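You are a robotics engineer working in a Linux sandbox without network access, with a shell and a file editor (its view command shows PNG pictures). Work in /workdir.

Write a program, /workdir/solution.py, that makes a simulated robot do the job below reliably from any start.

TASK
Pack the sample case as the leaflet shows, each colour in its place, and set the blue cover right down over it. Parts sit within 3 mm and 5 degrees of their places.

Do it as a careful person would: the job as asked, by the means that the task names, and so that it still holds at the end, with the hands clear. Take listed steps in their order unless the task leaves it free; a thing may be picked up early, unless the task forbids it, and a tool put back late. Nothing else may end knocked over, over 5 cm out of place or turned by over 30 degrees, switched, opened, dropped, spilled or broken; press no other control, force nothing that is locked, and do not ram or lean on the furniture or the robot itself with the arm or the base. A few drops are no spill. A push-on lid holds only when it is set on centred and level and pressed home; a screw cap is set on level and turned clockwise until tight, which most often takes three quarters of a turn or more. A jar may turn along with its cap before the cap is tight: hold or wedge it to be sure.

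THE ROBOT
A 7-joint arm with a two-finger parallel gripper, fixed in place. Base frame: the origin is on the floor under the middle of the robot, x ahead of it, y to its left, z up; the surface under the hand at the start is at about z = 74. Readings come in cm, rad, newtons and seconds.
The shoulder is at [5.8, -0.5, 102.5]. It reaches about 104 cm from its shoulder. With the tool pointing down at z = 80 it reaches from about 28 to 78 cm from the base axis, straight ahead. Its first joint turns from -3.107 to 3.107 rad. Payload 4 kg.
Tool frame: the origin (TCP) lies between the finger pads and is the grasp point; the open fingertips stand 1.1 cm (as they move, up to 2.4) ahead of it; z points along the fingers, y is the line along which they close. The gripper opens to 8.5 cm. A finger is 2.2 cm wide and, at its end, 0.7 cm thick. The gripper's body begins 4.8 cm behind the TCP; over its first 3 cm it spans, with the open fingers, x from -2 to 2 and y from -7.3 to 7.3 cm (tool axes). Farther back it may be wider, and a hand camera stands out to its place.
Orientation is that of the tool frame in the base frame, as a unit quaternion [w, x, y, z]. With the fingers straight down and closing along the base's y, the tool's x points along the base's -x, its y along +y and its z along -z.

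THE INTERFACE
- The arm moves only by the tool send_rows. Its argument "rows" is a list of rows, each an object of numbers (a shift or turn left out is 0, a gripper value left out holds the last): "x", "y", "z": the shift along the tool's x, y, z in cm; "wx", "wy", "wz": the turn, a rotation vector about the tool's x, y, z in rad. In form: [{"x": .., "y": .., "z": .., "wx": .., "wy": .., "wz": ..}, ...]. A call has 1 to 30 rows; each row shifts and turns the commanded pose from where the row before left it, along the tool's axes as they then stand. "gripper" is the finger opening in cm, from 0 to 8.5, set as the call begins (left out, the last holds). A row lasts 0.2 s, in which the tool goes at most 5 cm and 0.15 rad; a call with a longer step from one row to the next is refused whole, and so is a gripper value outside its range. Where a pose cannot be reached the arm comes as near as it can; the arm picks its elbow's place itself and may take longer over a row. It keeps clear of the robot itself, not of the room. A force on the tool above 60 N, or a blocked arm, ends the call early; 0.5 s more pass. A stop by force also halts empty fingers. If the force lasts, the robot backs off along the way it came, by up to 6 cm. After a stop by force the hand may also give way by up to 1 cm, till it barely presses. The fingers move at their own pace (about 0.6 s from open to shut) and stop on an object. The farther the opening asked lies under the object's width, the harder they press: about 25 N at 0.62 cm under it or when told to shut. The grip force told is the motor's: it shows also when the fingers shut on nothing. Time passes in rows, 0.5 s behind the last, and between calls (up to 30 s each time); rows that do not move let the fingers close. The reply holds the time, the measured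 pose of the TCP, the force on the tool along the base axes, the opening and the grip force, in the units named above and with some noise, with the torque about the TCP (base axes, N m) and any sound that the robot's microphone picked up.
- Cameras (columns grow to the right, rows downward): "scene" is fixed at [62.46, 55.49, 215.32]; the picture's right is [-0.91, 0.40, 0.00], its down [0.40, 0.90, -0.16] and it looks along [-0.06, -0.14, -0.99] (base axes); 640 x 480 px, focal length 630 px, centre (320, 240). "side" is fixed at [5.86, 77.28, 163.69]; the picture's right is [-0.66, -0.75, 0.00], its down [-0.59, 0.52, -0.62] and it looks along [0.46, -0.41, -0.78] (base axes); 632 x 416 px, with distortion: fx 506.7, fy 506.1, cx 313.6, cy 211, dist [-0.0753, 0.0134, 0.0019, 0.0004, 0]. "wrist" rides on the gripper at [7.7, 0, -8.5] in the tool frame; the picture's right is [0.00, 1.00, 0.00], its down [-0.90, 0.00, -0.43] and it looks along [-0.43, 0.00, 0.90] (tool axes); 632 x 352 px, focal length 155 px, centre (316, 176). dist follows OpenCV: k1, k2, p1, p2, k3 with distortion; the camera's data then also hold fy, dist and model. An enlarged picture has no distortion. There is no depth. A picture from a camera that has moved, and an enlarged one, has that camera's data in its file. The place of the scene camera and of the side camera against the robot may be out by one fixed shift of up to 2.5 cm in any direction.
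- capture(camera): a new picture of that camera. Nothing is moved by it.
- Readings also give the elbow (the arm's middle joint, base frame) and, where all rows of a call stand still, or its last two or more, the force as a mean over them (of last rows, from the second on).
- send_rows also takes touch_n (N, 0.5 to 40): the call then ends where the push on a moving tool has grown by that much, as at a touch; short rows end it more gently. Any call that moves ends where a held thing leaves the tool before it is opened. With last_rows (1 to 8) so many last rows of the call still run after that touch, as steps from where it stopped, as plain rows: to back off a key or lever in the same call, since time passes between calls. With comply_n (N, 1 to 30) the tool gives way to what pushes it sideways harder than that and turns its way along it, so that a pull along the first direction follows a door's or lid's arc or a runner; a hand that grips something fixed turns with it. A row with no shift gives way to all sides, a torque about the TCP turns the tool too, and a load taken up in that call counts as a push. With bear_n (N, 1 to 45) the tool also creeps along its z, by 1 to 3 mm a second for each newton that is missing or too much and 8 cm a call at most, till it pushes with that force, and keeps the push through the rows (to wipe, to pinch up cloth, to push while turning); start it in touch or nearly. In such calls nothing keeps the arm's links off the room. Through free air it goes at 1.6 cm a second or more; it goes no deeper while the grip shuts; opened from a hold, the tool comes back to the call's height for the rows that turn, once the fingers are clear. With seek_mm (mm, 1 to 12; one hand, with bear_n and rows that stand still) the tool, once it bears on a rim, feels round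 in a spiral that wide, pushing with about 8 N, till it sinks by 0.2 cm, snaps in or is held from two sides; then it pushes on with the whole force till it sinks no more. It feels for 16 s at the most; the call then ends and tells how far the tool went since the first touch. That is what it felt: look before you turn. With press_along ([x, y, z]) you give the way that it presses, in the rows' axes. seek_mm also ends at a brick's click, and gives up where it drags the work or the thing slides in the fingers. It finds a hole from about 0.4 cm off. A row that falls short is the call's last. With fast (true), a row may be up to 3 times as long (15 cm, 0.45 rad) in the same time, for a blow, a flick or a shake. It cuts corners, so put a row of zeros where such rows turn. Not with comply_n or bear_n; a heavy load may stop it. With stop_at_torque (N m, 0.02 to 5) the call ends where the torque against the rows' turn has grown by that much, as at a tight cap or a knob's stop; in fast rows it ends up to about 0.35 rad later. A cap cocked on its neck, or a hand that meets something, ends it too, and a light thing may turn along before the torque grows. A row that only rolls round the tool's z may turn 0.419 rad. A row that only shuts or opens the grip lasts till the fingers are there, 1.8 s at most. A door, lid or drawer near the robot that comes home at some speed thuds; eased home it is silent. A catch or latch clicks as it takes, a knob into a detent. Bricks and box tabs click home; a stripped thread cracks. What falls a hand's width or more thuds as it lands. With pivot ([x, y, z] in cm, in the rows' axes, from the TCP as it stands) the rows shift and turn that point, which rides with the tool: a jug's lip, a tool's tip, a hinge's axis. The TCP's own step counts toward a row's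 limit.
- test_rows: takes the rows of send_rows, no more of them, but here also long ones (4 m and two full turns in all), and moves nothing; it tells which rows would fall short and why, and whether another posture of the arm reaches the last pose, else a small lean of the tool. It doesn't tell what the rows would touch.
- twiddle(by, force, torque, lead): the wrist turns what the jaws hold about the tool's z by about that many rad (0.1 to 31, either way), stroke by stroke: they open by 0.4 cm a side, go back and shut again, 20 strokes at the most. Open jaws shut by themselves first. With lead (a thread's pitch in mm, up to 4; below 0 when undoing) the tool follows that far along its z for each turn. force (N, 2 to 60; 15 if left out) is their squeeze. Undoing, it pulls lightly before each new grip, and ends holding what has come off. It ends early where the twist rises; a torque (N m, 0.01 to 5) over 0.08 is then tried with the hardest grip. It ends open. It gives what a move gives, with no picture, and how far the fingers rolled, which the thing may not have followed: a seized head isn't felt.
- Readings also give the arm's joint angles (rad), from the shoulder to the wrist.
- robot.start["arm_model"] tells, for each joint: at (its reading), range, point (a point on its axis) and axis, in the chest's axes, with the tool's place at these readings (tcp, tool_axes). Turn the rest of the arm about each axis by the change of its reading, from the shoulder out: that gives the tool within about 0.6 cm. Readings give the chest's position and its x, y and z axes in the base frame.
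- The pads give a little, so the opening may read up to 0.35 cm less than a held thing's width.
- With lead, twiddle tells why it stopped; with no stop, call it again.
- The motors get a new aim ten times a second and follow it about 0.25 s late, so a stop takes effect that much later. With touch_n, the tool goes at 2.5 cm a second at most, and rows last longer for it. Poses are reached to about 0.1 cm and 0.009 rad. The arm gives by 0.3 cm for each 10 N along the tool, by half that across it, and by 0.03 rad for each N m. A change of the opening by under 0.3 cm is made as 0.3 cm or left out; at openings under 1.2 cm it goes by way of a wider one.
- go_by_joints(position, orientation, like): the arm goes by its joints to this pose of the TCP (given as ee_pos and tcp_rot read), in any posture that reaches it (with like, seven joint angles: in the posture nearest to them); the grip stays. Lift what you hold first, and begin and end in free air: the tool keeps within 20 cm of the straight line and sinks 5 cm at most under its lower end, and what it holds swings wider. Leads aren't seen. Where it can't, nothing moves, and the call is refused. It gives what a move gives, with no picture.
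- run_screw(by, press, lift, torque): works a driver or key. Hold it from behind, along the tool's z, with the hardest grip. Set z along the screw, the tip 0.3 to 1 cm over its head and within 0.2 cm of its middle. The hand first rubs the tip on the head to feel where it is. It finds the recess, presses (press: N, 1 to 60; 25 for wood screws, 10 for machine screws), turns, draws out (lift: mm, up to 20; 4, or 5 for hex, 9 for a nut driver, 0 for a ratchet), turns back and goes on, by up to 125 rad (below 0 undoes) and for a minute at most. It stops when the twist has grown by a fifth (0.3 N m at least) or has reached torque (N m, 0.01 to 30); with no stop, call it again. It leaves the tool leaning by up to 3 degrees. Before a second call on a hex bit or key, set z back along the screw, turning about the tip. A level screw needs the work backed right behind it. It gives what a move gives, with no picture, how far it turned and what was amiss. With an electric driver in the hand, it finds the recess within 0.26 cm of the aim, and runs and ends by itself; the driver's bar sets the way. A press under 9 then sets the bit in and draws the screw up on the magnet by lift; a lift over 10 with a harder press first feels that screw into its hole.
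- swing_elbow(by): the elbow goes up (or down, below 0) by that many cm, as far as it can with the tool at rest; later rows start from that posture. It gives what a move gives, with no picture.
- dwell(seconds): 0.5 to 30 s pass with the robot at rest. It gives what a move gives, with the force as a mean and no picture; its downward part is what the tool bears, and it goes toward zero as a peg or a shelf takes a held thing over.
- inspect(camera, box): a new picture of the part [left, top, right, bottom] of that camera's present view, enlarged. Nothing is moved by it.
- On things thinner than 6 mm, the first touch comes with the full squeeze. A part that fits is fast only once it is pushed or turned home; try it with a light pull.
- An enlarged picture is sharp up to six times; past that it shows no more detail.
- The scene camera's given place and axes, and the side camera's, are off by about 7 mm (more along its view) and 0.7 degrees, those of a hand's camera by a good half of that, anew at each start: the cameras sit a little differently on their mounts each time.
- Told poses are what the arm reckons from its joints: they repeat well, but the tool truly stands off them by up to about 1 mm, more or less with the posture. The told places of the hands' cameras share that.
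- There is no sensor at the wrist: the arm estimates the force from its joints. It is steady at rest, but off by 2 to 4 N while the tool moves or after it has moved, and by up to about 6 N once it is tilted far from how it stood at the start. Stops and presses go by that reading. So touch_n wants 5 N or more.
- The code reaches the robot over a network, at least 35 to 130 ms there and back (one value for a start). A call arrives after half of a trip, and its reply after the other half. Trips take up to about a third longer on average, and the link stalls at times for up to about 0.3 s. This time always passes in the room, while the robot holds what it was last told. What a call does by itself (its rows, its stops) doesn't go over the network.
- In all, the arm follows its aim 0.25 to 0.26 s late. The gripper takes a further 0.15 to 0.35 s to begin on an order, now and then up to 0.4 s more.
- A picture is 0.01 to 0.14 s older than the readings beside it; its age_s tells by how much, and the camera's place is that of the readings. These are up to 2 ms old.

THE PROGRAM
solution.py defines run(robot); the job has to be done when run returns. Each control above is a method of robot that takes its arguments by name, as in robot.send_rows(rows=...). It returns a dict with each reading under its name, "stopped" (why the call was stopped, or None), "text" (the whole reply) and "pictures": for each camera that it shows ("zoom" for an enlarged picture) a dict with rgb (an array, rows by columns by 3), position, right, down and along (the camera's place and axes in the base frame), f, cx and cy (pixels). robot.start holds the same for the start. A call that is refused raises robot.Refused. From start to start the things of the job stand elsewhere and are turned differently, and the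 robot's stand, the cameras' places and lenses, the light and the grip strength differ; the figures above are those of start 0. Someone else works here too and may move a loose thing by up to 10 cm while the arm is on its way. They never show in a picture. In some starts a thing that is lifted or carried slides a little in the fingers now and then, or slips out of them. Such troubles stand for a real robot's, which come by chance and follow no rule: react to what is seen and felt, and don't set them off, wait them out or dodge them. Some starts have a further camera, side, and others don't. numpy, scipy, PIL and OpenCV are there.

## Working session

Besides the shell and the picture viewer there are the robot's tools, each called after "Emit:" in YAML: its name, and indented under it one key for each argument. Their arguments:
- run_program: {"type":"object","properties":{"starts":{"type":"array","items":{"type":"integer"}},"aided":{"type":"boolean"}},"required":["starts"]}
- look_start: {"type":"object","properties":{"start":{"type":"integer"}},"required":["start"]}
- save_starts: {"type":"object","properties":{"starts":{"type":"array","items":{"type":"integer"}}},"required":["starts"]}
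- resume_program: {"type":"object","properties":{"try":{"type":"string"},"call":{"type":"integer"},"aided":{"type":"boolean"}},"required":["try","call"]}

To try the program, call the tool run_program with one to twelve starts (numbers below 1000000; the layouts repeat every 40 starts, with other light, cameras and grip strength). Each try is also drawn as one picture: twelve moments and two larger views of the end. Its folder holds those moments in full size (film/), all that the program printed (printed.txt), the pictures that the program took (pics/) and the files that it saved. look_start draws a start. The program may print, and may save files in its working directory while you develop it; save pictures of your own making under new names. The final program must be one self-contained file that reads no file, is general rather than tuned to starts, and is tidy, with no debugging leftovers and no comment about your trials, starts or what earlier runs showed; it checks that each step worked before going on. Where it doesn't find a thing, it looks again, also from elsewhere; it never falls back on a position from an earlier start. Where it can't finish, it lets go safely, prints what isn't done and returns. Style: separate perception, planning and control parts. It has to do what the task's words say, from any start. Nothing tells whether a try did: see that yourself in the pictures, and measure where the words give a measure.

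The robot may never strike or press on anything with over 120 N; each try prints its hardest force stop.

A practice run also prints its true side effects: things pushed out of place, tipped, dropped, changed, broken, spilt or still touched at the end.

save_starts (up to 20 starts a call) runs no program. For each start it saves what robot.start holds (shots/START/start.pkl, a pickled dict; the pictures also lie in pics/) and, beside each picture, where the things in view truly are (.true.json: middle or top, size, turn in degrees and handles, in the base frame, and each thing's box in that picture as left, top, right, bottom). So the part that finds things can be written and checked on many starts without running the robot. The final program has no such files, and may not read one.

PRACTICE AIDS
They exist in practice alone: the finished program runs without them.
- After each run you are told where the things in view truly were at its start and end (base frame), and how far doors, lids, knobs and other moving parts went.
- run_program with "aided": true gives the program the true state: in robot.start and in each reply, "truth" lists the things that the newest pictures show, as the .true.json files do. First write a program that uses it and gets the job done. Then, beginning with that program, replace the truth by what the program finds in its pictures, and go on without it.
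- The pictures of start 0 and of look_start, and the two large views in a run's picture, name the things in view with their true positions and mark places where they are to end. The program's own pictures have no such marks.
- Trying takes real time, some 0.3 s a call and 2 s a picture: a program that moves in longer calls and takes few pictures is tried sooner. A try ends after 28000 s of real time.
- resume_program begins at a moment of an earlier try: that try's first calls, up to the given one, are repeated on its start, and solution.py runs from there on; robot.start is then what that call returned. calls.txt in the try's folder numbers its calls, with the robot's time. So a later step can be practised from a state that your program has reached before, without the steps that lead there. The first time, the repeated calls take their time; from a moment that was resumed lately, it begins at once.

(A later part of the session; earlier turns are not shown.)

```bash
cd /workdir && wc -l src/* && cat src/a_base.py src/b_model.py
```

```text
  262 src/a_base.py
  248 src/b_model.py
  234 src/c_view.py
  370 src/d_scene.py
  175 src/e_plan.py
  202 src/f_grasp.py
  139 src/g_control.py
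  436 src/h_job.py
 2066 total
"""Pack the sample case as its leaflet shows and set the cover down over it.

Lengths are in cm, angles in rad, poses are 4x4 matrices in the robot's base frame.
The frame of every thing lies in the middle of its underside, with z up.
"""
from dataclasses import dataclass, replace
from functools import cache
from itertools import islice, permutations, product

import cv2
import numpy as np
from scipy.optimize import least_squares
from scipy.spatial import ConvexHull
from scipy.spatial.transform import Rotation

# =============================================================================
# The things of the job
# =============================================================================

NOMINAL_TABLE = 74.0
LOOKOUT = 34.0                                  # height over the table that clears the leaflet
SEATED = 0.2                                    # a thing this near the bottom of its seat is home

PLINTH = (25.3, 16.1, 1.2)
BLOCK = (24.4, 15.2, 1.4)
DECK = PLINTH[2] + BLOCK[2]                     # height of the case's upper face
HOLES = [(3.8 * i - 9.5, 4.7) for i in range(6)]
HOLE_RADIUS = 1.34
SLOTS = [(-8.0, 1.2 - 2.4 * i) for i in range(4)]
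SLOT = (5.1, 0.69)
PEGS = [(0.2, -2.8), (7.8, -2.8)]
PEG = (0.8, 0.8, 2.4)

SIZES = {"bobbin": (2.6, 2.6, 5.2), "reel": (5.4, 5.4, 2.0), "card": (5.0, 0.7, 5.6),
         "cover": (25.18, 15.98, 6.98)}
LABELS = {"bobbin": (0.29, 0.37, 1.08), "reel": (0.42, 1.12, 2.29)}   # radii: bore, ring, label
# A flange's height, rounding and shade, and the radius of the winding between the two.
FLANGES = {"bobbin": (0.5, 0.3, "wood", 1.24), "reel": (0.25, 0.08, "white", 2.55)}
WOOL_ROUNDING, FOOT_ROUNDING = 0.19, 0.08
CARD_FOOT = (4.9, 0.5, 1.8)
HANDLE = (7.0, 1.8, 2.2)

RACK = (17.5, 8.0, 1.55)
RACK_SLOTS = [4.5 * i - 6.75 for i in range(4)]
RACK_FLOOR = 0.55

SHEET = (42.0, 29.7)
SHEET_SLOPE = np.radians(60.0)
SHEET_FOOT = 0.8
# Outlines of the leaflet's drawings, anticlockwise, from the sheet's middle.
SHEET_DRAWINGS = [
    [(-10.77, 5.28), (-18.51, 6.36), (-19.66, 2.6), (-11.66, 1.3), (-10.61, 4.91)],
    [(-9.61, 1.71), (-1.58, 0.61), (-0.53, 4.26)], [(0.48, 1.96), (8.51, 0.86), (9.56, 4.53)],
    [(13.21, 3.39), (11.72, -0.11)], [(-11.65, -11.68), (-10.6, -8.34)],
    [(-0.54, -6.74), (-8.53, -5.57), (-9.63, -8.95), (-9.6, -10.63)],
    [(9.57, -5.96), (1.56, -4.81), (0.48, -8.11), (0.5, -10.14), (8.5, -11.3), (9.56, -7.9)],
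    [(19.65, -5.79), (10.57, -5.79), (10.57, -11.5), (19.65, -11.5), (19.65, -5.79)]]
# Where the leaflet draws the part for each place, and the half size of the patch to be read.
SHEET_PARTS = {
    "bobbin": ([(-7.75, 6.37), (-6.55, 6.21), (-5.33, 6.02), (5.94, 6.11), (7.15, 5.95),
                (8.34, 5.76)], (0.25, 0.5)),
    "card": ([(15.35, 6.91), (14.9, 5.98), (14.4, 5.15), (14.1, 3.77)], (0.5, 0.15)),
    "reel": ([(-15.31, -8.29), (-12.89, -8.62)], (0.65, 0.4))}

PALETTE = {"bobbin": ("red", "orange", "yellow", "green", "blue", "purple"),
           "card": ("teal", "brown", "pink", "cream"), "reel": ("red", "green")}
# Hue in degrees, saturation and value; then how far each may be off (the value as a logarithm).
SHADES = {
    "red": (3, 0.72, 0.55, 11, 0.27, 1.3), "orange": (21, 0.78, 0.7, 9, 0.18, 1.2),
    "yellow": (46, 0.78, 0.7, 10, 0.2, 1.2), "green": (122, 0.52, 0.42, 42, 0.3, 1.3),
    "blue": (226, 0.58, 0.42, 26, 0.42, 1.4), "purple": (282, 0.52, 0.45, 30, 0.3, 1.3),
    "teal": (184, 0.7, 0.42, 24, 0.38, 1.2), "pink": (338, 0.48, 0.6, 22, 0.25, 1.1),
    "brown": (17, 0.48, 0.25, 24, 0.26, 0.8), "cream": (42, 0.17, 0.7, 90, 0.16, 0.8),
    "wood": (34, 0.48, 0.75, 11, 0.2, 0.8), "dark": (20, 0.35, 0.15, 999, 9, 1.0),
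    "white": (50, 0.04, 0.8, 999, 0.15, 0.6),
}


class Trouble(Exception):
    """A step could not be done as planned."""


# =============================================================================
# Geometry
# =============================================================================

UP = np.array([0.0, 0.0, 1.0])
FINGERS_DOWN = np.diag([-1.0, 1.0, -1.0])


def unit(v):
    return v / np.maximum(np.linalg.norm(v, axis=-1, keepdims=True), 1e-9)


def wrap(angle, period=2 * np.pi):
    return (angle + period / 2) % period - period / 2


def pose(position=(0, 0, 0), axes=np.eye(3)):
    result = np.eye(4)
    result[:3, :3], result[:3, 3] = axes, position
    return result


def turn(rotation_vector):
    return cv2.Rodrigues(np.asarray(rotation_vector, float))[0]


def upright(position, yaw=0.0):
    return pose(position, turn(yaw * UP))


def inverse(frame):
    return np.linalg.inv(frame)


def place(frame, points):
    return np.asarray(points, float) @ frame[:3, :3].T + frame[:3, 3]


def raised(frame, by):
    return pose(frame[:3, 3] + by * UP, frame[:3, :3])


def nudged(frame, step):
    """The frame shifted and turned along its own axes by (x, y, z, wx, wy, wz)."""
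    return frame @ pose(step[:3], turn(step[3:]))


def step_between(start, end):
    change = inverse(start) @ end
    return np.r_[change[:3, 3], Rotation.from_matrix(change[:3, :3]).as_rotvec()]


def yaw_of(frame):
    return np.arctan2(frame[1, 0], frame[0, 0])


def lean_of(frame):
    return np.arccos(np.clip(frame[2, 2], -1, 1))


def hand_axes(yaw, tilt, roll=0.0):
    """Tool axes with the fingers leaning by tilt toward the heading yaw.

    The camera sits on the side opposite to yaw, so a negative tilt puts it on top.
    """
    return turn(yaw * UP) @ turn((0, -tilt, 0)) @ turn((roll, 0, 0)) @ FINGERS_DOWN


def hand_angles(frame):
    yaw, pitch, roll = Rotation.from_matrix(frame[:3, :3] @ FINGERS_DOWN).as_euler("ZYX")
    return yaw, -pitch, roll


@dataclass
class Solid:
    """A box, or a cylinder along z, about the origin of its frame."""
    frame: np.ndarray
    half: np.ndarray
    round: bool = False

    @classmethod
    def standing(cls, frame, size, at=(0, 0, 0), round=False):
        half = np.array(size) / 2
        return cls(frame @ pose(np.add(at, half * UP)), half, round)

    @classmethod
    def spanning(cls, x, y, z):
        low, high = np.sort(np.array([x, y, z], float)).T
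        return cls(pose((low + high) / 2), (high - low) / 2)

    def moved(self, frame):
        return Solid(frame @ self.frame, self.half, self.round)

    def distance(self, points):
        local = np.abs((points - self.frame[:3, 3]) @ self.frame[:3, :3])
        if self.round:
            local = np.stack([np.hypot(local[..., 0], local[..., 1]), local[..., 2]], -1)
        over = local - (self.half[1:] if self.round else self.half)
        return np.linalg.norm(np.maximum(over, 0), axis=-1) + np.minimum(over.max(-1), 0)

    def may_hide(self, eye, points):
        """A quick test: whether the solid comes near the cone from eye round the points."""
        if not len(points):
            return False
        sights, way = unit(points - eye), self.frame[:3, 3] - eye
        size = (np.linalg.norm(self.half) + 0.3) / np.linalg.norm(way)
        return size > 1 or (sights @ unit(way)).max() > np.sqrt(1 - size ** 2)

    def hides(self, eye, points, margin=0.0):
        """Which of the points lie behind this solid, grown by margin, as seen from eye."""
        back = inverse(self.frame)
        start, half = place(back, eye), self.half + margin
        way = place(back, points) - start
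        way = np.where(np.abs(way) < 1e-9, 1e-9, way)
        ends = np.stack([(-half - start) / way, (half - start) / way])
        enter, leave = ends.min(0).max(-1), ends.max(0).min(-1)
        if self.round:
            a, b = (way[..., :2] ** 2).sum(-1), way[..., :2] @ start[:2]
            root = np.sqrt(np.maximum(b * b - a * (start[:2] @ start[:2] - half[0] ** 2), 0))
            enter, leave = np.maximum(enter, (-b - root) / a), np.minimum(leave, (root - b) / a)
        return (enter < leave) & (enter < 1) & (leave > 0)

    def skin(self, spacing):
        """Points spread over the surface."""
        ticks = [np.linspace(-h, h, int(np.ceil(2 * h / spacing)) + 1) for h in self.half]
        grid = np.array(list(product(*ticks)))
        grid = grid[(np.abs(grid) > self.half - 1e-6).any(1)]
        if self.round:
            radius = np.maximum(np.hypot(grid[:, :1], grid[:, 1:2]), 1e-9)
            grid[:, :2] *= np.minimum(1, self.half[0] / radius)
        return place(self.frame, grid)


def skin_of(solids, spacing):
    return np.vstack([solid.skin(spacing) for solid in solids])


def corners_of(solids):
    return skin_of(solids, 100.0)


def clearance(points, obstacles):
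    """The least distance between the points and any of the solids."""
    points = points.reshape(-1, 3)
    least = 10.0
    for solid in obstacles:
        near = np.abs(points - solid.frame[:3, 3]).max(1) < np.linalg.norm(solid.half) + least
        if near.any():
            least = min(least, solid.distance(points[near]).min())
    return least


def fingertip(opening):
    """How far the fingertips stand ahead of the TCP; they swing forward as they close."""
    return 1.1 + 0.93 * (np.sqrt(5.715 ** 2 - (opening / 2 - 0.49) ** 2) - 4.305)


def finger_solids(opening):
    tip, gap = fingertip(opening), opening / 2
    shapes = [((-1.1, 1.1), (0, 0.7), (tip - 3.75, tip)),
              ((-0.75, 0.75), (0.7, 1.3), (tip - 3.75, tip - 0.25))]
    return [Solid.spanning(x, side * (gap + np.array(y)), z)
            for x, y, z in shapes for side in (-1, 1)]


def body_solids(opening):
    knuckle, gap = fingertip(opening) - 3.75, opening / 2
    links = [((-1.4, 1.4), (gap + 0.1, gap + 1.6), (knuckle - 1.2, knuckle)),
             ((-1.5, 1.5), (gap + 1.0, gap + 3.1), (knuckle - 2.5, knuckle - 0.5)),
             ((-2.0, 2.0), (0.4 * gap + 0.3, 5.0 + 0.55 * gap), (-10.0, knuckle - 1.7))]
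    return ([Solid.spanning(x, side * np.array(y), z) for x, y, z in links for side in (-1, 1)]
            + [Solid.spanning((-2.0, 2.0), (-3.8, 3.8), (-9.0, -5.5)),
               Solid(pose((0, 0, -20.0)), np.array([4.0, 4.0, 11.5]), True),
               Solid.spanning((-5.4, -3.0), (-1.7, 1.7), (-13.0, -9.0))])


CAMERA_SOLIDS = [Solid.spanning((6.4, 10.0), (-1.6, 1.6), (-11.8, -8.2)),
                 Solid.spanning((3.5, 7.8), (-4.6, 4.6), (-18.5, -14.0))]


# =============================================================================
# Perception: how the things look
# =============================================================================
# An edge is a row of numbers: a point, the edge's direction, the side that counts as outside,
# the radius it is rounded by, and the change of colour toward the outside (zero if unknown).

ANY = np.zeros(3)


def tone(shade):
    return np.sqrt(cv2.cvtColor(np.float32([[SHADES[shade][:3]]]), cv2.COLOR_HSV2RGB)[0, 0])


def change(inside, outside):
    return unit(tone(outside) - tone(inside))


def likeness(hsv, shade):
    """From 0 to 1: how well colours, given as hue, saturation and value, go by that name."""
    hue, saturation, value, *leeway = SHADES[shade]
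    misses = (wrap(hsv[..., 0] - hue, 360), hsv[..., 1] - saturation,
              np.log((hsv[..., 2] + 0.01) / value))
    return 1 / (1 + sum(np.square(np.square(miss / limit)) for miss, limit in zip(misses, leeway)))


def edge_rows(points, along, side, rounding, contrast):
    columns = (points, along, side, [rounding], contrast)
    return np.hstack([np.broadcast_to(c, (len(points), np.shape(c)[-1])) for c in columns])


def spokes(count):
    angles = (np.arange(count) + 0.5) * 2 * np.pi / count
    return np.stack([np.cos(angles), np.sin(angles), 0 * angles], 1)


def ring(centre, radius, count, contrast=ANY, side=(1, 0), rounding=0.0):
    out = spokes(count)
    return edge_rows(np.add(centre, radius * out), np.cross(UP, out),
                     unit(side[0] * out + side[1] * UP), rounding, contrast)


def stroke(start, end, side, spacing, contrast=ANY, rounding=0.0):
    way = np.subtract(end, start)
    count = max(3, round(np.linalg.norm(way) / spacing))
    points = start + np.outer(0.06 + 0.88 * (np.arange(count) + 0.5) / count, way)
    return edge_rows(points, unit(way), unit(np.array(side, float)), rounding, contrast)


def polygon(corners, spacing, contrast=ANY, closed=True):
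    """Level edges through corners that run anticlockwise."""
    corners = np.array(corners, float)
    sides = list(zip(corners, np.roll(corners, -1, 0)))[:None if closed else -1]
    return np.vstack([stroke(a, b, np.cross(b - a, UP), spacing, contrast) for a, b in sides])


def rectangle(size, centre=(0, 0, 0)):
    signs = np.array([(-1, -1, 0), (1, -1, 0), (1, 1, 0), (-1, 1, 0)])
    return centre + signs * (size[0] / 2, size[1] / 2, 0)


def box_edges(size, base, spacing, rounding=0.0, underside=True):
    core, middle, axes = np.array(size) / 2 - rounding, (base + size[2] / 2) * UP, np.eye(3)
    edges = []
    for k, first, second in product(range(3), (-1, 1), (-1, 1)):
        side = first * axes[k - 1] + second * axes[k - 2]
        if underside or side[2] >= 0:
            edges.append(stroke(middle + (side - axes[k]) * core, middle + (side + axes[k]) * core,
                                side, spacing, rounding=rounding))
    return np.vstack(edges)


def barrel_edges(radius, low, high, spacing):
    return np.vstack([stroke(low * UP, high * UP, side, spacing, rounding=radius)
                      for side in spokes(4)])


def lattice(xs, ys, zs):
    return np.array(list(product(xs, ys, zs)), float)


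def patch(points, normals=UP):
    """Swatch points with the normals of the face they lie on; zero for points beside a thing."""
    return np.hstack([points, np.broadcast_to(normals, np.shape(points))])


def carried(frame, rows, vectors):
    """Rows that begin with a point and further vectors, moved by frame."""
    rows, width = rows.copy(), 3 + 3 * vectors
    rows[:, :width] = (rows[:, :width].reshape(-1, 3) @ frame[:3, :3].T).reshape(-1, width)
    rows[:, :3] += frame[:3, 3]
    return rows


@dataclass
class Shape:
    """Edges, solids, and points that show a shade (sign 1) or cannot show it (sign -1)."""
    edges: np.ndarray
    solids: list
    swatches: list

    def moved(self, frame):
        return Shape(carried(frame, self.edges, 2), [solid.moved(frame) for solid in self.solids],
                     [(shade, sign, carried(frame, at, 1)) for shade, sign, at in self.swatches])

    def __add__(self, other):
        return Shape(np.vstack([self.edges, other.edges]), self.solids + other.solids,
                     self.swatches + other.swatches)


def spool_shape(kind, colour):
    """A bobbin or a reel: a wound barrel between two flanges that carry a round label."""
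    size, (bore, hub, label) = SIZES[kind], LABELS[kind]
    radius, height = size[0] / 2, size[2]
    flange, rounding, ground, winding = FLANGES[kind]
    bulge = 2.6 * (radius - winding)
    edges = [barrel_edges(winding, flange, height - flange, 0.35)]
    swatch = [patch(radius * spokes(8) + z * height * UP, spokes(8)) for z in (0.35, 0.65)]
    for z, up in ((0.0, -1), (height, 1)):
        edges += [ring(z * UP, bore, 8, change("dark", ground)),
                  ring(z * UP, label, 20, change(colour, ground)),
                  ring((z - up * rounding) * UP, radius - rounding, 24, ANY, (1, up), rounding),
                  ring((z - up * (flange - 0.01)) * UP, radius - 0.01, 24,
                       change(ground, colour), (1, -up), 0.01),
                  ring((z - up * (flange + bulge / 2)) * UP, winding - 0.87 * bulge, 32,
                       change(colour, ground), (1, up), bulge)]
        if hub > 2 * bore:
            edges.append(ring(z * UP, hub, 16, change(ground, colour)))
        swatch.append(patch((hub + label) / 2 * spokes(8) + z * UP, up * UP))
    around = patch(np.vstack([(radius + 0.6) * spokes(8) + z * UP for z in (0, height)]), ANY)
    return Shape(np.vstack(edges), [Solid.standing(np.eye(4), size, round=True)],
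                 [(colour, 1, np.vstack(swatch)), (colour, -1, around)])


def card_shape(colour):
    width, thickness, height = SIZES["card"]
    foot = CARD_FOOT[2]
    wool = (width, thickness, height - foot)
    onto_foot = change(colour, "wood") if colour else ANY
    edges = [box_edges(wool, foot, 0.3, WOOL_ROUNDING), box_edges(CARD_FOOT, 0.0, 0.4, FOOT_ROUNDING)]
    edges[0][edges[0][:, 8] < 0, 10:] = onto_foot
    edges[1] = edges[1][edges[1][:, 2] < foot - 0.01]
    hem = polygon(rectangle((width - 0.1, thickness - 0.1), (foot + 0.04) * UP), 0.3, onto_foot)
    hem[:, 6:9] = -UP
    swatch = [patch(lattice((-1.8, -0.6, 0.6, 1.8), [0], [height]))]
    for side, heights in product((-1, 1), [(height - 2.8, height - 0.8)]):
        swatch += [patch(lattice((-1.7, 0, 1.7), [side * thickness / 2], heights), (0, side, 0)),
                   patch(lattice([side * width / 2], [0], heights), (side, 0, 0))]
    return Shape(np.vstack([*edges, hem]),
                 [Solid.standing(np.eye(4), wool, foot * UP), Solid.standing(np.eye(4), CARD_FOOT)],
                 [(colour, 1, np.vstack(swatch))] if colour else [])


def surround(size, height):
    x, y = size[0] / 2, size[1] / 2
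    return patch(np.vstack([lattice((-x - 1.2, x + 1.2), (-0.6 * y, 0.6 * y), [height]),
                            lattice((-0.7 * x, 0, 0.7 * x), (-y - 1.2, y + 1.2), [height])]), ANY)


def case_shape():
    into_light = change("dark", "wood")
    edges = [ring((x, y, DECK), HOLE_RADIUS, 20, into_light) for x, y in HOLES]
    edges += [polygon(rectangle(SLOT, (x, y, DECK)), 0.7, into_light) for x, y in SLOTS]
    edges += [polygon(rectangle(BLOCK, DECK * UP), 0.8), box_edges(PLINTH, 0.0, 2.0)]
    solids = [Solid.standing(np.eye(4), PLINTH), Solid.standing(np.eye(4), BLOCK, PLINTH[2] * UP)]
    solids += [Solid.standing(np.eye(4), PEG, (x, y, DECK), True) for x, y in PEGS]
    return Shape(np.vstack(edges), solids,
                 [("wood", 1, patch(lattice((-11.4, -4, 4, 11.4), (-6.8, -2, 2.4, 6.8), [DECK]))),
                  ("dark", 1, patch([(x, y, DECK) for x, y in HOLES])),
                  ("wood", -1, surround(PLINTH, DECK))])


def rack_shape():
    card_top = RACK_FLOOR + SIZES["card"][2]
    return Shape(box_edges(RACK, 0.0, 0.6), [Solid.standing(np.eye(4), RACK)],
                 [("wood", 1, patch(lattice((-8, -4.5, -2, 2, 4.5, 8), (-3.3, 3.3), [RACK[2]]))),
                  ("wood", -1, patch(lattice(RACK_SLOTS, (-1.5, 1.5), [card_top]))),
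                  ("wood", -1, surround(RACK, RACK[2]))])


def cover_shape():
    size = SIZES["cover"]
    top = size[2]
    return Shape(np.vstack([box_edges(size, 0.0, 0.6), box_edges(HANDLE, top, 0.6, 0.27, False)]),
                 [Solid.standing(np.eye(4), size), Solid.standing(np.eye(4), HANDLE, top * UP)],
                 [("blue", 1, patch(lattice((-11.3, -6, 6, 11.3), (-6.8, -3, 3, 6.8), [top]))),
                  ("blue", -1, patch(lattice((-2.4, 0, 2.4), [0], [top + HANDLE[2]]))),
                  ("blue", -1, surround(size, top))])


SHEET_ON_EASEL = pose(SHEET_FOOT * UP, turn((SHEET_SLOPE, 0, 0))) @ pose((0, SHEET[1] / 2, 0))


def leaflet_shape():
    """The sheet on its easel. Its frame lies on the table, under the sheet's lower edge."""
    edges = [polygon([(x, y, 0) for x, y in corners], 0.6, change("dark", "white"), False)
             for corners in SHEET_DRAWINGS]
    sheet = Shape(np.vstack([*edges, polygon(rectangle(SHEET), 4.0)]),
                  [Solid.standing(np.eye(4), (*SHEET, 1.0), -UP)],
                  [("blue", 1, patch(lattice((-7.5, -2.5, 2.5, 7.5, 12, 18), (-7, -9.6), [0]))),
                   ("white", 1, patch(lattice((-6, 2, 8, 12, 18), (-3.7, -13.2), [0])))])
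    return sheet.moved(SHEET_ON_EASEL)


@cache
def shape_of(kind, colour=""):
    if kind in LABELS:
        return spool_shape(kind, colour)
    if kind == "card":
        return card_shape(colour)
    return {"case": case_shape, "rack": rack_shape, "cover": cover_shape,
            "leaflet": leaflet_shape}[kind]()


@dataclass(eq=False)
class Thing:
    kind: str
    colour: str = ""
    frame: np.ndarray = None            # where it was last known to be
    lost: bool = True
    seat: int = None                    # which place of its kind it has in the case
    packed: bool = False

    def __str__(self):
        return f"{self.colour} {self.kind}".strip()

    @property
    def shape(self):
        return shape_of(self.kind, self.colour)

    @property
    def middle(self):
        return SIZES[self.kind][2] / 2 * UP

    @property
    def grain(self):
        """The step in which it is searched for."""
        return 0.25 if self.colour else 0.6

    def solids(self):
        return [] if self.frame is None else [s.moved(self.frame) for s in self.shape.solids]

    def seat_in_case(self):
        if self.kind == "cover":
            return pose((0, 0, PLINTH[2]))
        spots = {"bobbin": HOLES, "card": SLOTS, "reel": PEGS}[self.kind]
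        return pose((*spots[self.seat], DECK if self.kind == "reel" else PLINTH[2]))
```

```bash
cd /workdir && cat src/c_view.py
```

```text
# =============================================================================
# Perception: searching and fitting shapes in pictures
# =============================================================================

MOUNT = pose((7.686, 0.0, -8.5), turn((0, -0.44506, 0)) @ turn((0, 0, np.pi / 2)))


class View:
    """A picture with the place of its camera and the parts of the hand that are in its way."""

    def __init__(self, picture, mount_error=np.zeros(6), opening=None):
        left, _, right = np.linalg.svd([picture["right"], picture["down"], picture["along"]])
        self.told = pose(picture["position"], (left @ right).T)
        self.focal = float(picture["f"])
        self.centre = np.array([picture["cx"], picture["cy"]], float)
        colours = cv2.GaussianBlur(np.asarray(picture["rgb"], np.float32) / 255, (0, 0), 0.8)
        self.tones, self.hsv = np.sqrt(colours), cv2.cvtColor(colours, cv2.COLOR_RGB2HSV)
        self.colours, self.size = colours, np.array(colours.shape[1::-1])
        self.hand = self.told @ inverse(MOUNT)
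        shapes = [] if opening is None else finger_solids(opening) + body_solids(opening)[:6]
        self.screens = [shape.moved(self.hand) for shape in shapes]
        self._layers = {}
        self.correct(mount_error)

    def correct(self, mount_error):
        self.frame = nudged(self.told, mount_error)
        self.eye = self.frame[:3, 3]

    def project(self, points):
        local = (points - self.eye) @ self.frame[:3, :3]
        return self.centre + self.focal * local[..., :2] / np.maximum(local[..., 2:], 1e-2)

    def pixels_per_cm(self, point):
        return self.focal / max((point - self.eye) @ self.frame[:3, 2], 1.0)

    @staticmethod
    def sample(image, pixels):
        """The image's values at an array of pixel places with two leading axes; 0 outside."""
        where = np.clip(pixels - 0.5, -1e4, 1e4).astype(np.float32)
        return np.concatenate([cv2.remap(image, where[first:first + 30000], None, cv2.INTER_LINEAR)
                               for first in range(0, len(where), 30000)])

    def colour_at(self, points):
        """The middling hue, saturation and value of the points."""
        colour = np.median(self.sample(self.colours, self.project(points)[None]), 1, keepdims=True)
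        return cv2.cvtColor(colour, cv2.COLOR_RGB2HSV)[0, 0]

    def likeness(self, shade):
        if shade not in self._layers:
            self._layers[shade] = likeness(self.hsv, shade).astype(np.float32)
        return self._layers[shade]

    def slopes(self, blur):
        """The steps in tone along the columns and along the rows, at a blur in pixels."""
        blur = 2 ** (round(2 * np.log2(max(blur, 0.7))) / 2)
        if blur not in self._layers:
            soft = cv2.GaussianBlur(self.tones, (0, 0), blur) * np.float32(np.hypot(blur, 1) / 3.2)
            self._layers[blur] = [cv2.Sobel(soft, -1, 1, 0), cv2.Sobel(soft, -1, 0, 1)]
        return self._layers[blur]

    def frames(self, points, border=3):
        pixels = self.project(points)
        return ((pixels > border) & (pixels < self.size - border)).all(-1)

    def unhidden(self, points, solids, margin=0.12):
        seen = np.ones(len(points), bool)
        for solid in solids:
            if solid.may_hide(self.eye, points):
                seen &= ~solid.hides(self.eye, points, margin)
        return seen

    def shown(self, swatch, shape, others):
        """The points of a swatch that tell something: in sight on the shape, or well beside it."""
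        points, normals = swatch[:, :3], swatch[:, 3:]
        facing = (unit(self.eye - points) * normals).sum(1) > 0.3
        beyond = self.eye + 3 * (points - self.eye)
        telling = np.where(normals.any(1), facing & self.unhidden(points, shape.solids, -0.05),
                           self.unhidden(beyond, shape.solids, 0.2))
        return points[telling & self.unhidden(points, others)]

    def outline(self, shape, others=()):
        """The edges of a placed shape that face the camera: points, their normals in the
        picture, the changes of colour across them, and which of them nothing else hides."""
        points, along, side, rounding, contrast = np.split(shape.edges, [3, 6, 9, 10], axis=1)
        sight = points - self.eye
        across = np.cross(along, sight)
        span = np.linalg.norm(across, axis=1, keepdims=True)
        across = unit(across) * np.sign((across * side).sum(1, keepdims=True))
        normals = unit((across @ self.frame[:3, :3])[:, :2])
        squarely = (across * side).sum(1)
        graze = np.clip(rounding / np.maximum(span, 1e-6), 0, 0.9)
        points = points + rounding * (np.sqrt(1 - graze ** 2) * across
                                      - graze * unit(sight - (sight * along).sum(1)[:, None] * along))
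        keep = np.where(rounding[:, 0] > 0, squarely > 0.707, (squarely > 0.2) | ~contrast.any(1))
        keep &= span[:, 0] > 0.15 * np.linalg.norm(sight, axis=1)
        keep &= self.unhidden(points + np.minimum(0.45 * rounding, 0.15) * across,
                              shape.solids, -0.04)
        return points[keep], normals[keep], contrast[keep], self.unhidden(points[keep], others)


def strength(steps, contrast):
    """How much steps in tone look like an edge with the expected change of colour."""
    known = contrast.any(-1)
    return np.where(known, (steps * contrast).sum(-1), np.linalg.norm(steps, axis=-1))


def colour_match(view, shape, shifts, others=()):
    """For each shift of a placed shape, how well its swatches agree with the picture."""
    sums = {1: [0.0, 0], -1: [0.0, 0]}
    for shade, sign, swatch in shape.swatches:
        points = view.shown(swatch, shape, others)
        if len(shifts) == 1:
            points = points[view.frames(points + shifts)]
        if len(points):
            values = view.sample(view.likeness(shade), view.project(shifts[:, None] + points))
            sums[sign][0] += values.mean(1)
            sums[sign][1] += 1
    good, bad = (total / max(count, 1) for total, count in sums.values())
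    return good * (1 - 0.6 * bad) + np.zeros(len(shifts))


def edge_match(view, shape, shifts, blur, others=()):
    """For each shift of a placed shape, how much of its outline the picture shows."""
    points, normals, contrast, seen = view.outline(shape, others)
    pick = np.flatnonzero(seen)[::max(1, seen.sum() // 120)]
    if len(pick) < 8:
        return np.zeros(len(shifts))
    pixels = view.project(shifts[:, None] + points[pick])
    columns, rows = (view.sample(slope, pixels) for slope in
                     view.slopes(blur * view.pixels_per_cm(points[pick].mean(0))))
    x, y = normals[pick].T[:, :, None].astype(np.float32)
    across = np.maximum(strength(x * columns + y * rows, contrast[pick].astype(np.float32)), 0)
    along = np.linalg.norm(y * columns - x * rows, axis=-1)
    return (np.maximum(across - 0.7 * along, 0) / (across + 0.12)).mean(1)


def hunt(view, shape, frames, shifts, step, others=(), count=1, apart=0.8):
    """The likeliest poses among all shifts of all frames, best first and well apart."""
    middle = shifts.mean(0)
    shifts = shifts - middle
    rated = []
    for frame in frames:
        frame = pose(middle) @ frame
        placed = shape.moved(frame)
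        colour = colour_match(view, placed, shifts, others)
        keep = np.argsort(-colour)[:250]
        rated.append((frame, placed, keep, colour[keep]))
    bar = max(0.12, 0.6 * max(colour[0] for *_, colour in rated))
    found, each = [], 8 if len(frames) < 200 else 1
    for frame, placed, keep, colour in rated:
        keep, colour = keep[colour > bar], colour[colour > bar]
        if len(keep):
            score = np.sqrt(colour) * edge_match(view, placed, shifts[keep], 0.7 * step, others)
            found += [(score[k], pose(shifts[keep[k]]) @ frame) for k in np.argsort(-score)[:each]]
    best = []
    for score, frame in sorted(found, key=lambda entry: -entry[0]):
        if len(best) < count and all(np.abs(frame - other).max() > apart for _, other in best):
            best.append((score, frame))
    return best


def find_edges(view, points, normals, contrast, reach):
    """How far along its normal each point's edge lies in the picture, and if one was found."""
    ticks = np.arange(-np.ceil(reach) - 1.5, np.ceil(reach) + 1.6, 0.5)
    across = view.project(points)[:, None] + ticks[:, None] * normals[:, None]
    sideways = normals[:, None, ::-1] * (1, -1)
    profile = sum(view.sample(view.tones, across + k * sideways) for k in (-2, -0.7, 0.7, 2)) / 4
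    steps = strength(profile[:, 4:] - profile[:, :-4], contrast[:, None])
    before, peak, after, ticks = steps[:, :-2], steps[:, 1:-1], steps[:, 2:], ticks[3:-3]
    merit = np.where((peak >= before) & (peak > after) & (peak > 0.02),
                     peak / (np.abs(peak) + 0.1) * np.exp(-0.7 * (ticks / reach) ** 2), 0)
    best = np.arange(len(points)), merit.argmax(1)
    bend = np.minimum(before[best] - 2 * peak[best] + after[best], -1e-6)
    fine = np.clip(0.25 * (before[best] - after[best]) / bend, -0.3, 0.3)
    return ticks[best[1]] + fine, merit[best] > 0


@dataclass
class Fit:
    frame: np.ndarray
    support: float      # share of the edges in view that were found where they belong
    in_view: float      # share of the edges that are in view
    colour: float       # agreement of the colours
    doubt: np.ndarray = None    # covariance of the pose, along the anchor's axes

    @property
    def merit(self):
        return self.support * np.sqrt(self.colour) * min(1.0, 0.4 + self.in_view)


def fit(views, shape, frame, spread, others=(), reach=0.4, anchor=None):
    """Move a shape from frame until its edges lie on those in the pictures.

    spread tells how far it may move along and about the axes of anchor (its own if None).
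    """
    anchor = frame if anchor is None else anchor
    spread, home, moves = np.array(spread, float), inverse(anchor) @ frame, np.zeros(6)
    for part in (1.0, 0.7, 0.45, 0.3, 0.2, 0.2):
        current = nudged(anchor, moves * spread)
        placed = shape.moved(current @ home)
        blocks, edge_count, seen_count = [], 0, 0
        for view in views:
            points, normals, contrast, seen = view.outline(placed, [*others, *view.screens])
            seen &= view.frames(points)
            edge_count, seen_count = edge_count + len(points), seen_count + seen.sum()
            if seen.sum() < 6:
                continue
            points, normals, contrast = points[seen], normals[seen], contrast[seen]
            scale = view.pixels_per_cm(points.mean(0))
            pixels = max(2.0, part * reach * scale)
            offsets, found = find_edges(view, points, normals, contrast, pixels)
            local, here = place(inverse(current), points), view.project(points)
            rates = [((view.project(place(nudged(current, 1e-3 * step), local)) - here)
                      * normals).sum(1) * 1e3 for step in np.diag(spread)]
            noise = np.full(len(points), max(0.5, 0.25 * pixels))
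            limit = np.full(len(points), max(1.3, 0.06 * scale))
            blocks.append(np.column_stack([*rates, offsets, noise, limit])[found])
        if not blocks or sum(map(len, blocks)) < 6:
            return Fit(frame, 0.0, 0.0, 0.0)
        table = np.vstack(blocks)
        rates, (offsets, noise, limit), step = table[:, :6], table[:, 6:].T, np.zeros(6)
        for _ in range(6):
            weights = 0.25 / (noise ** 2 + (offsets - rates @ step) ** 2)
            doubt = np.linalg.inv(rates.T * weights @ rates + np.eye(6))
            step = doubt @ (rates.T * weights @ offsets - moves)
        moves += step
    frame = nudged(anchor, moves * spread) @ home
    placed = shape.moved(frame)
    colour = max(colour_match(view, placed, np.zeros((1, 3)), [*others, *view.screens])[0]
                 for view in views)
    return Fit(frame, (np.abs(offsets - rates @ step) < limit).sum() / seen_count,
               seen_count / edge_count, colour, doubt * np.outer(spread, spread))
```

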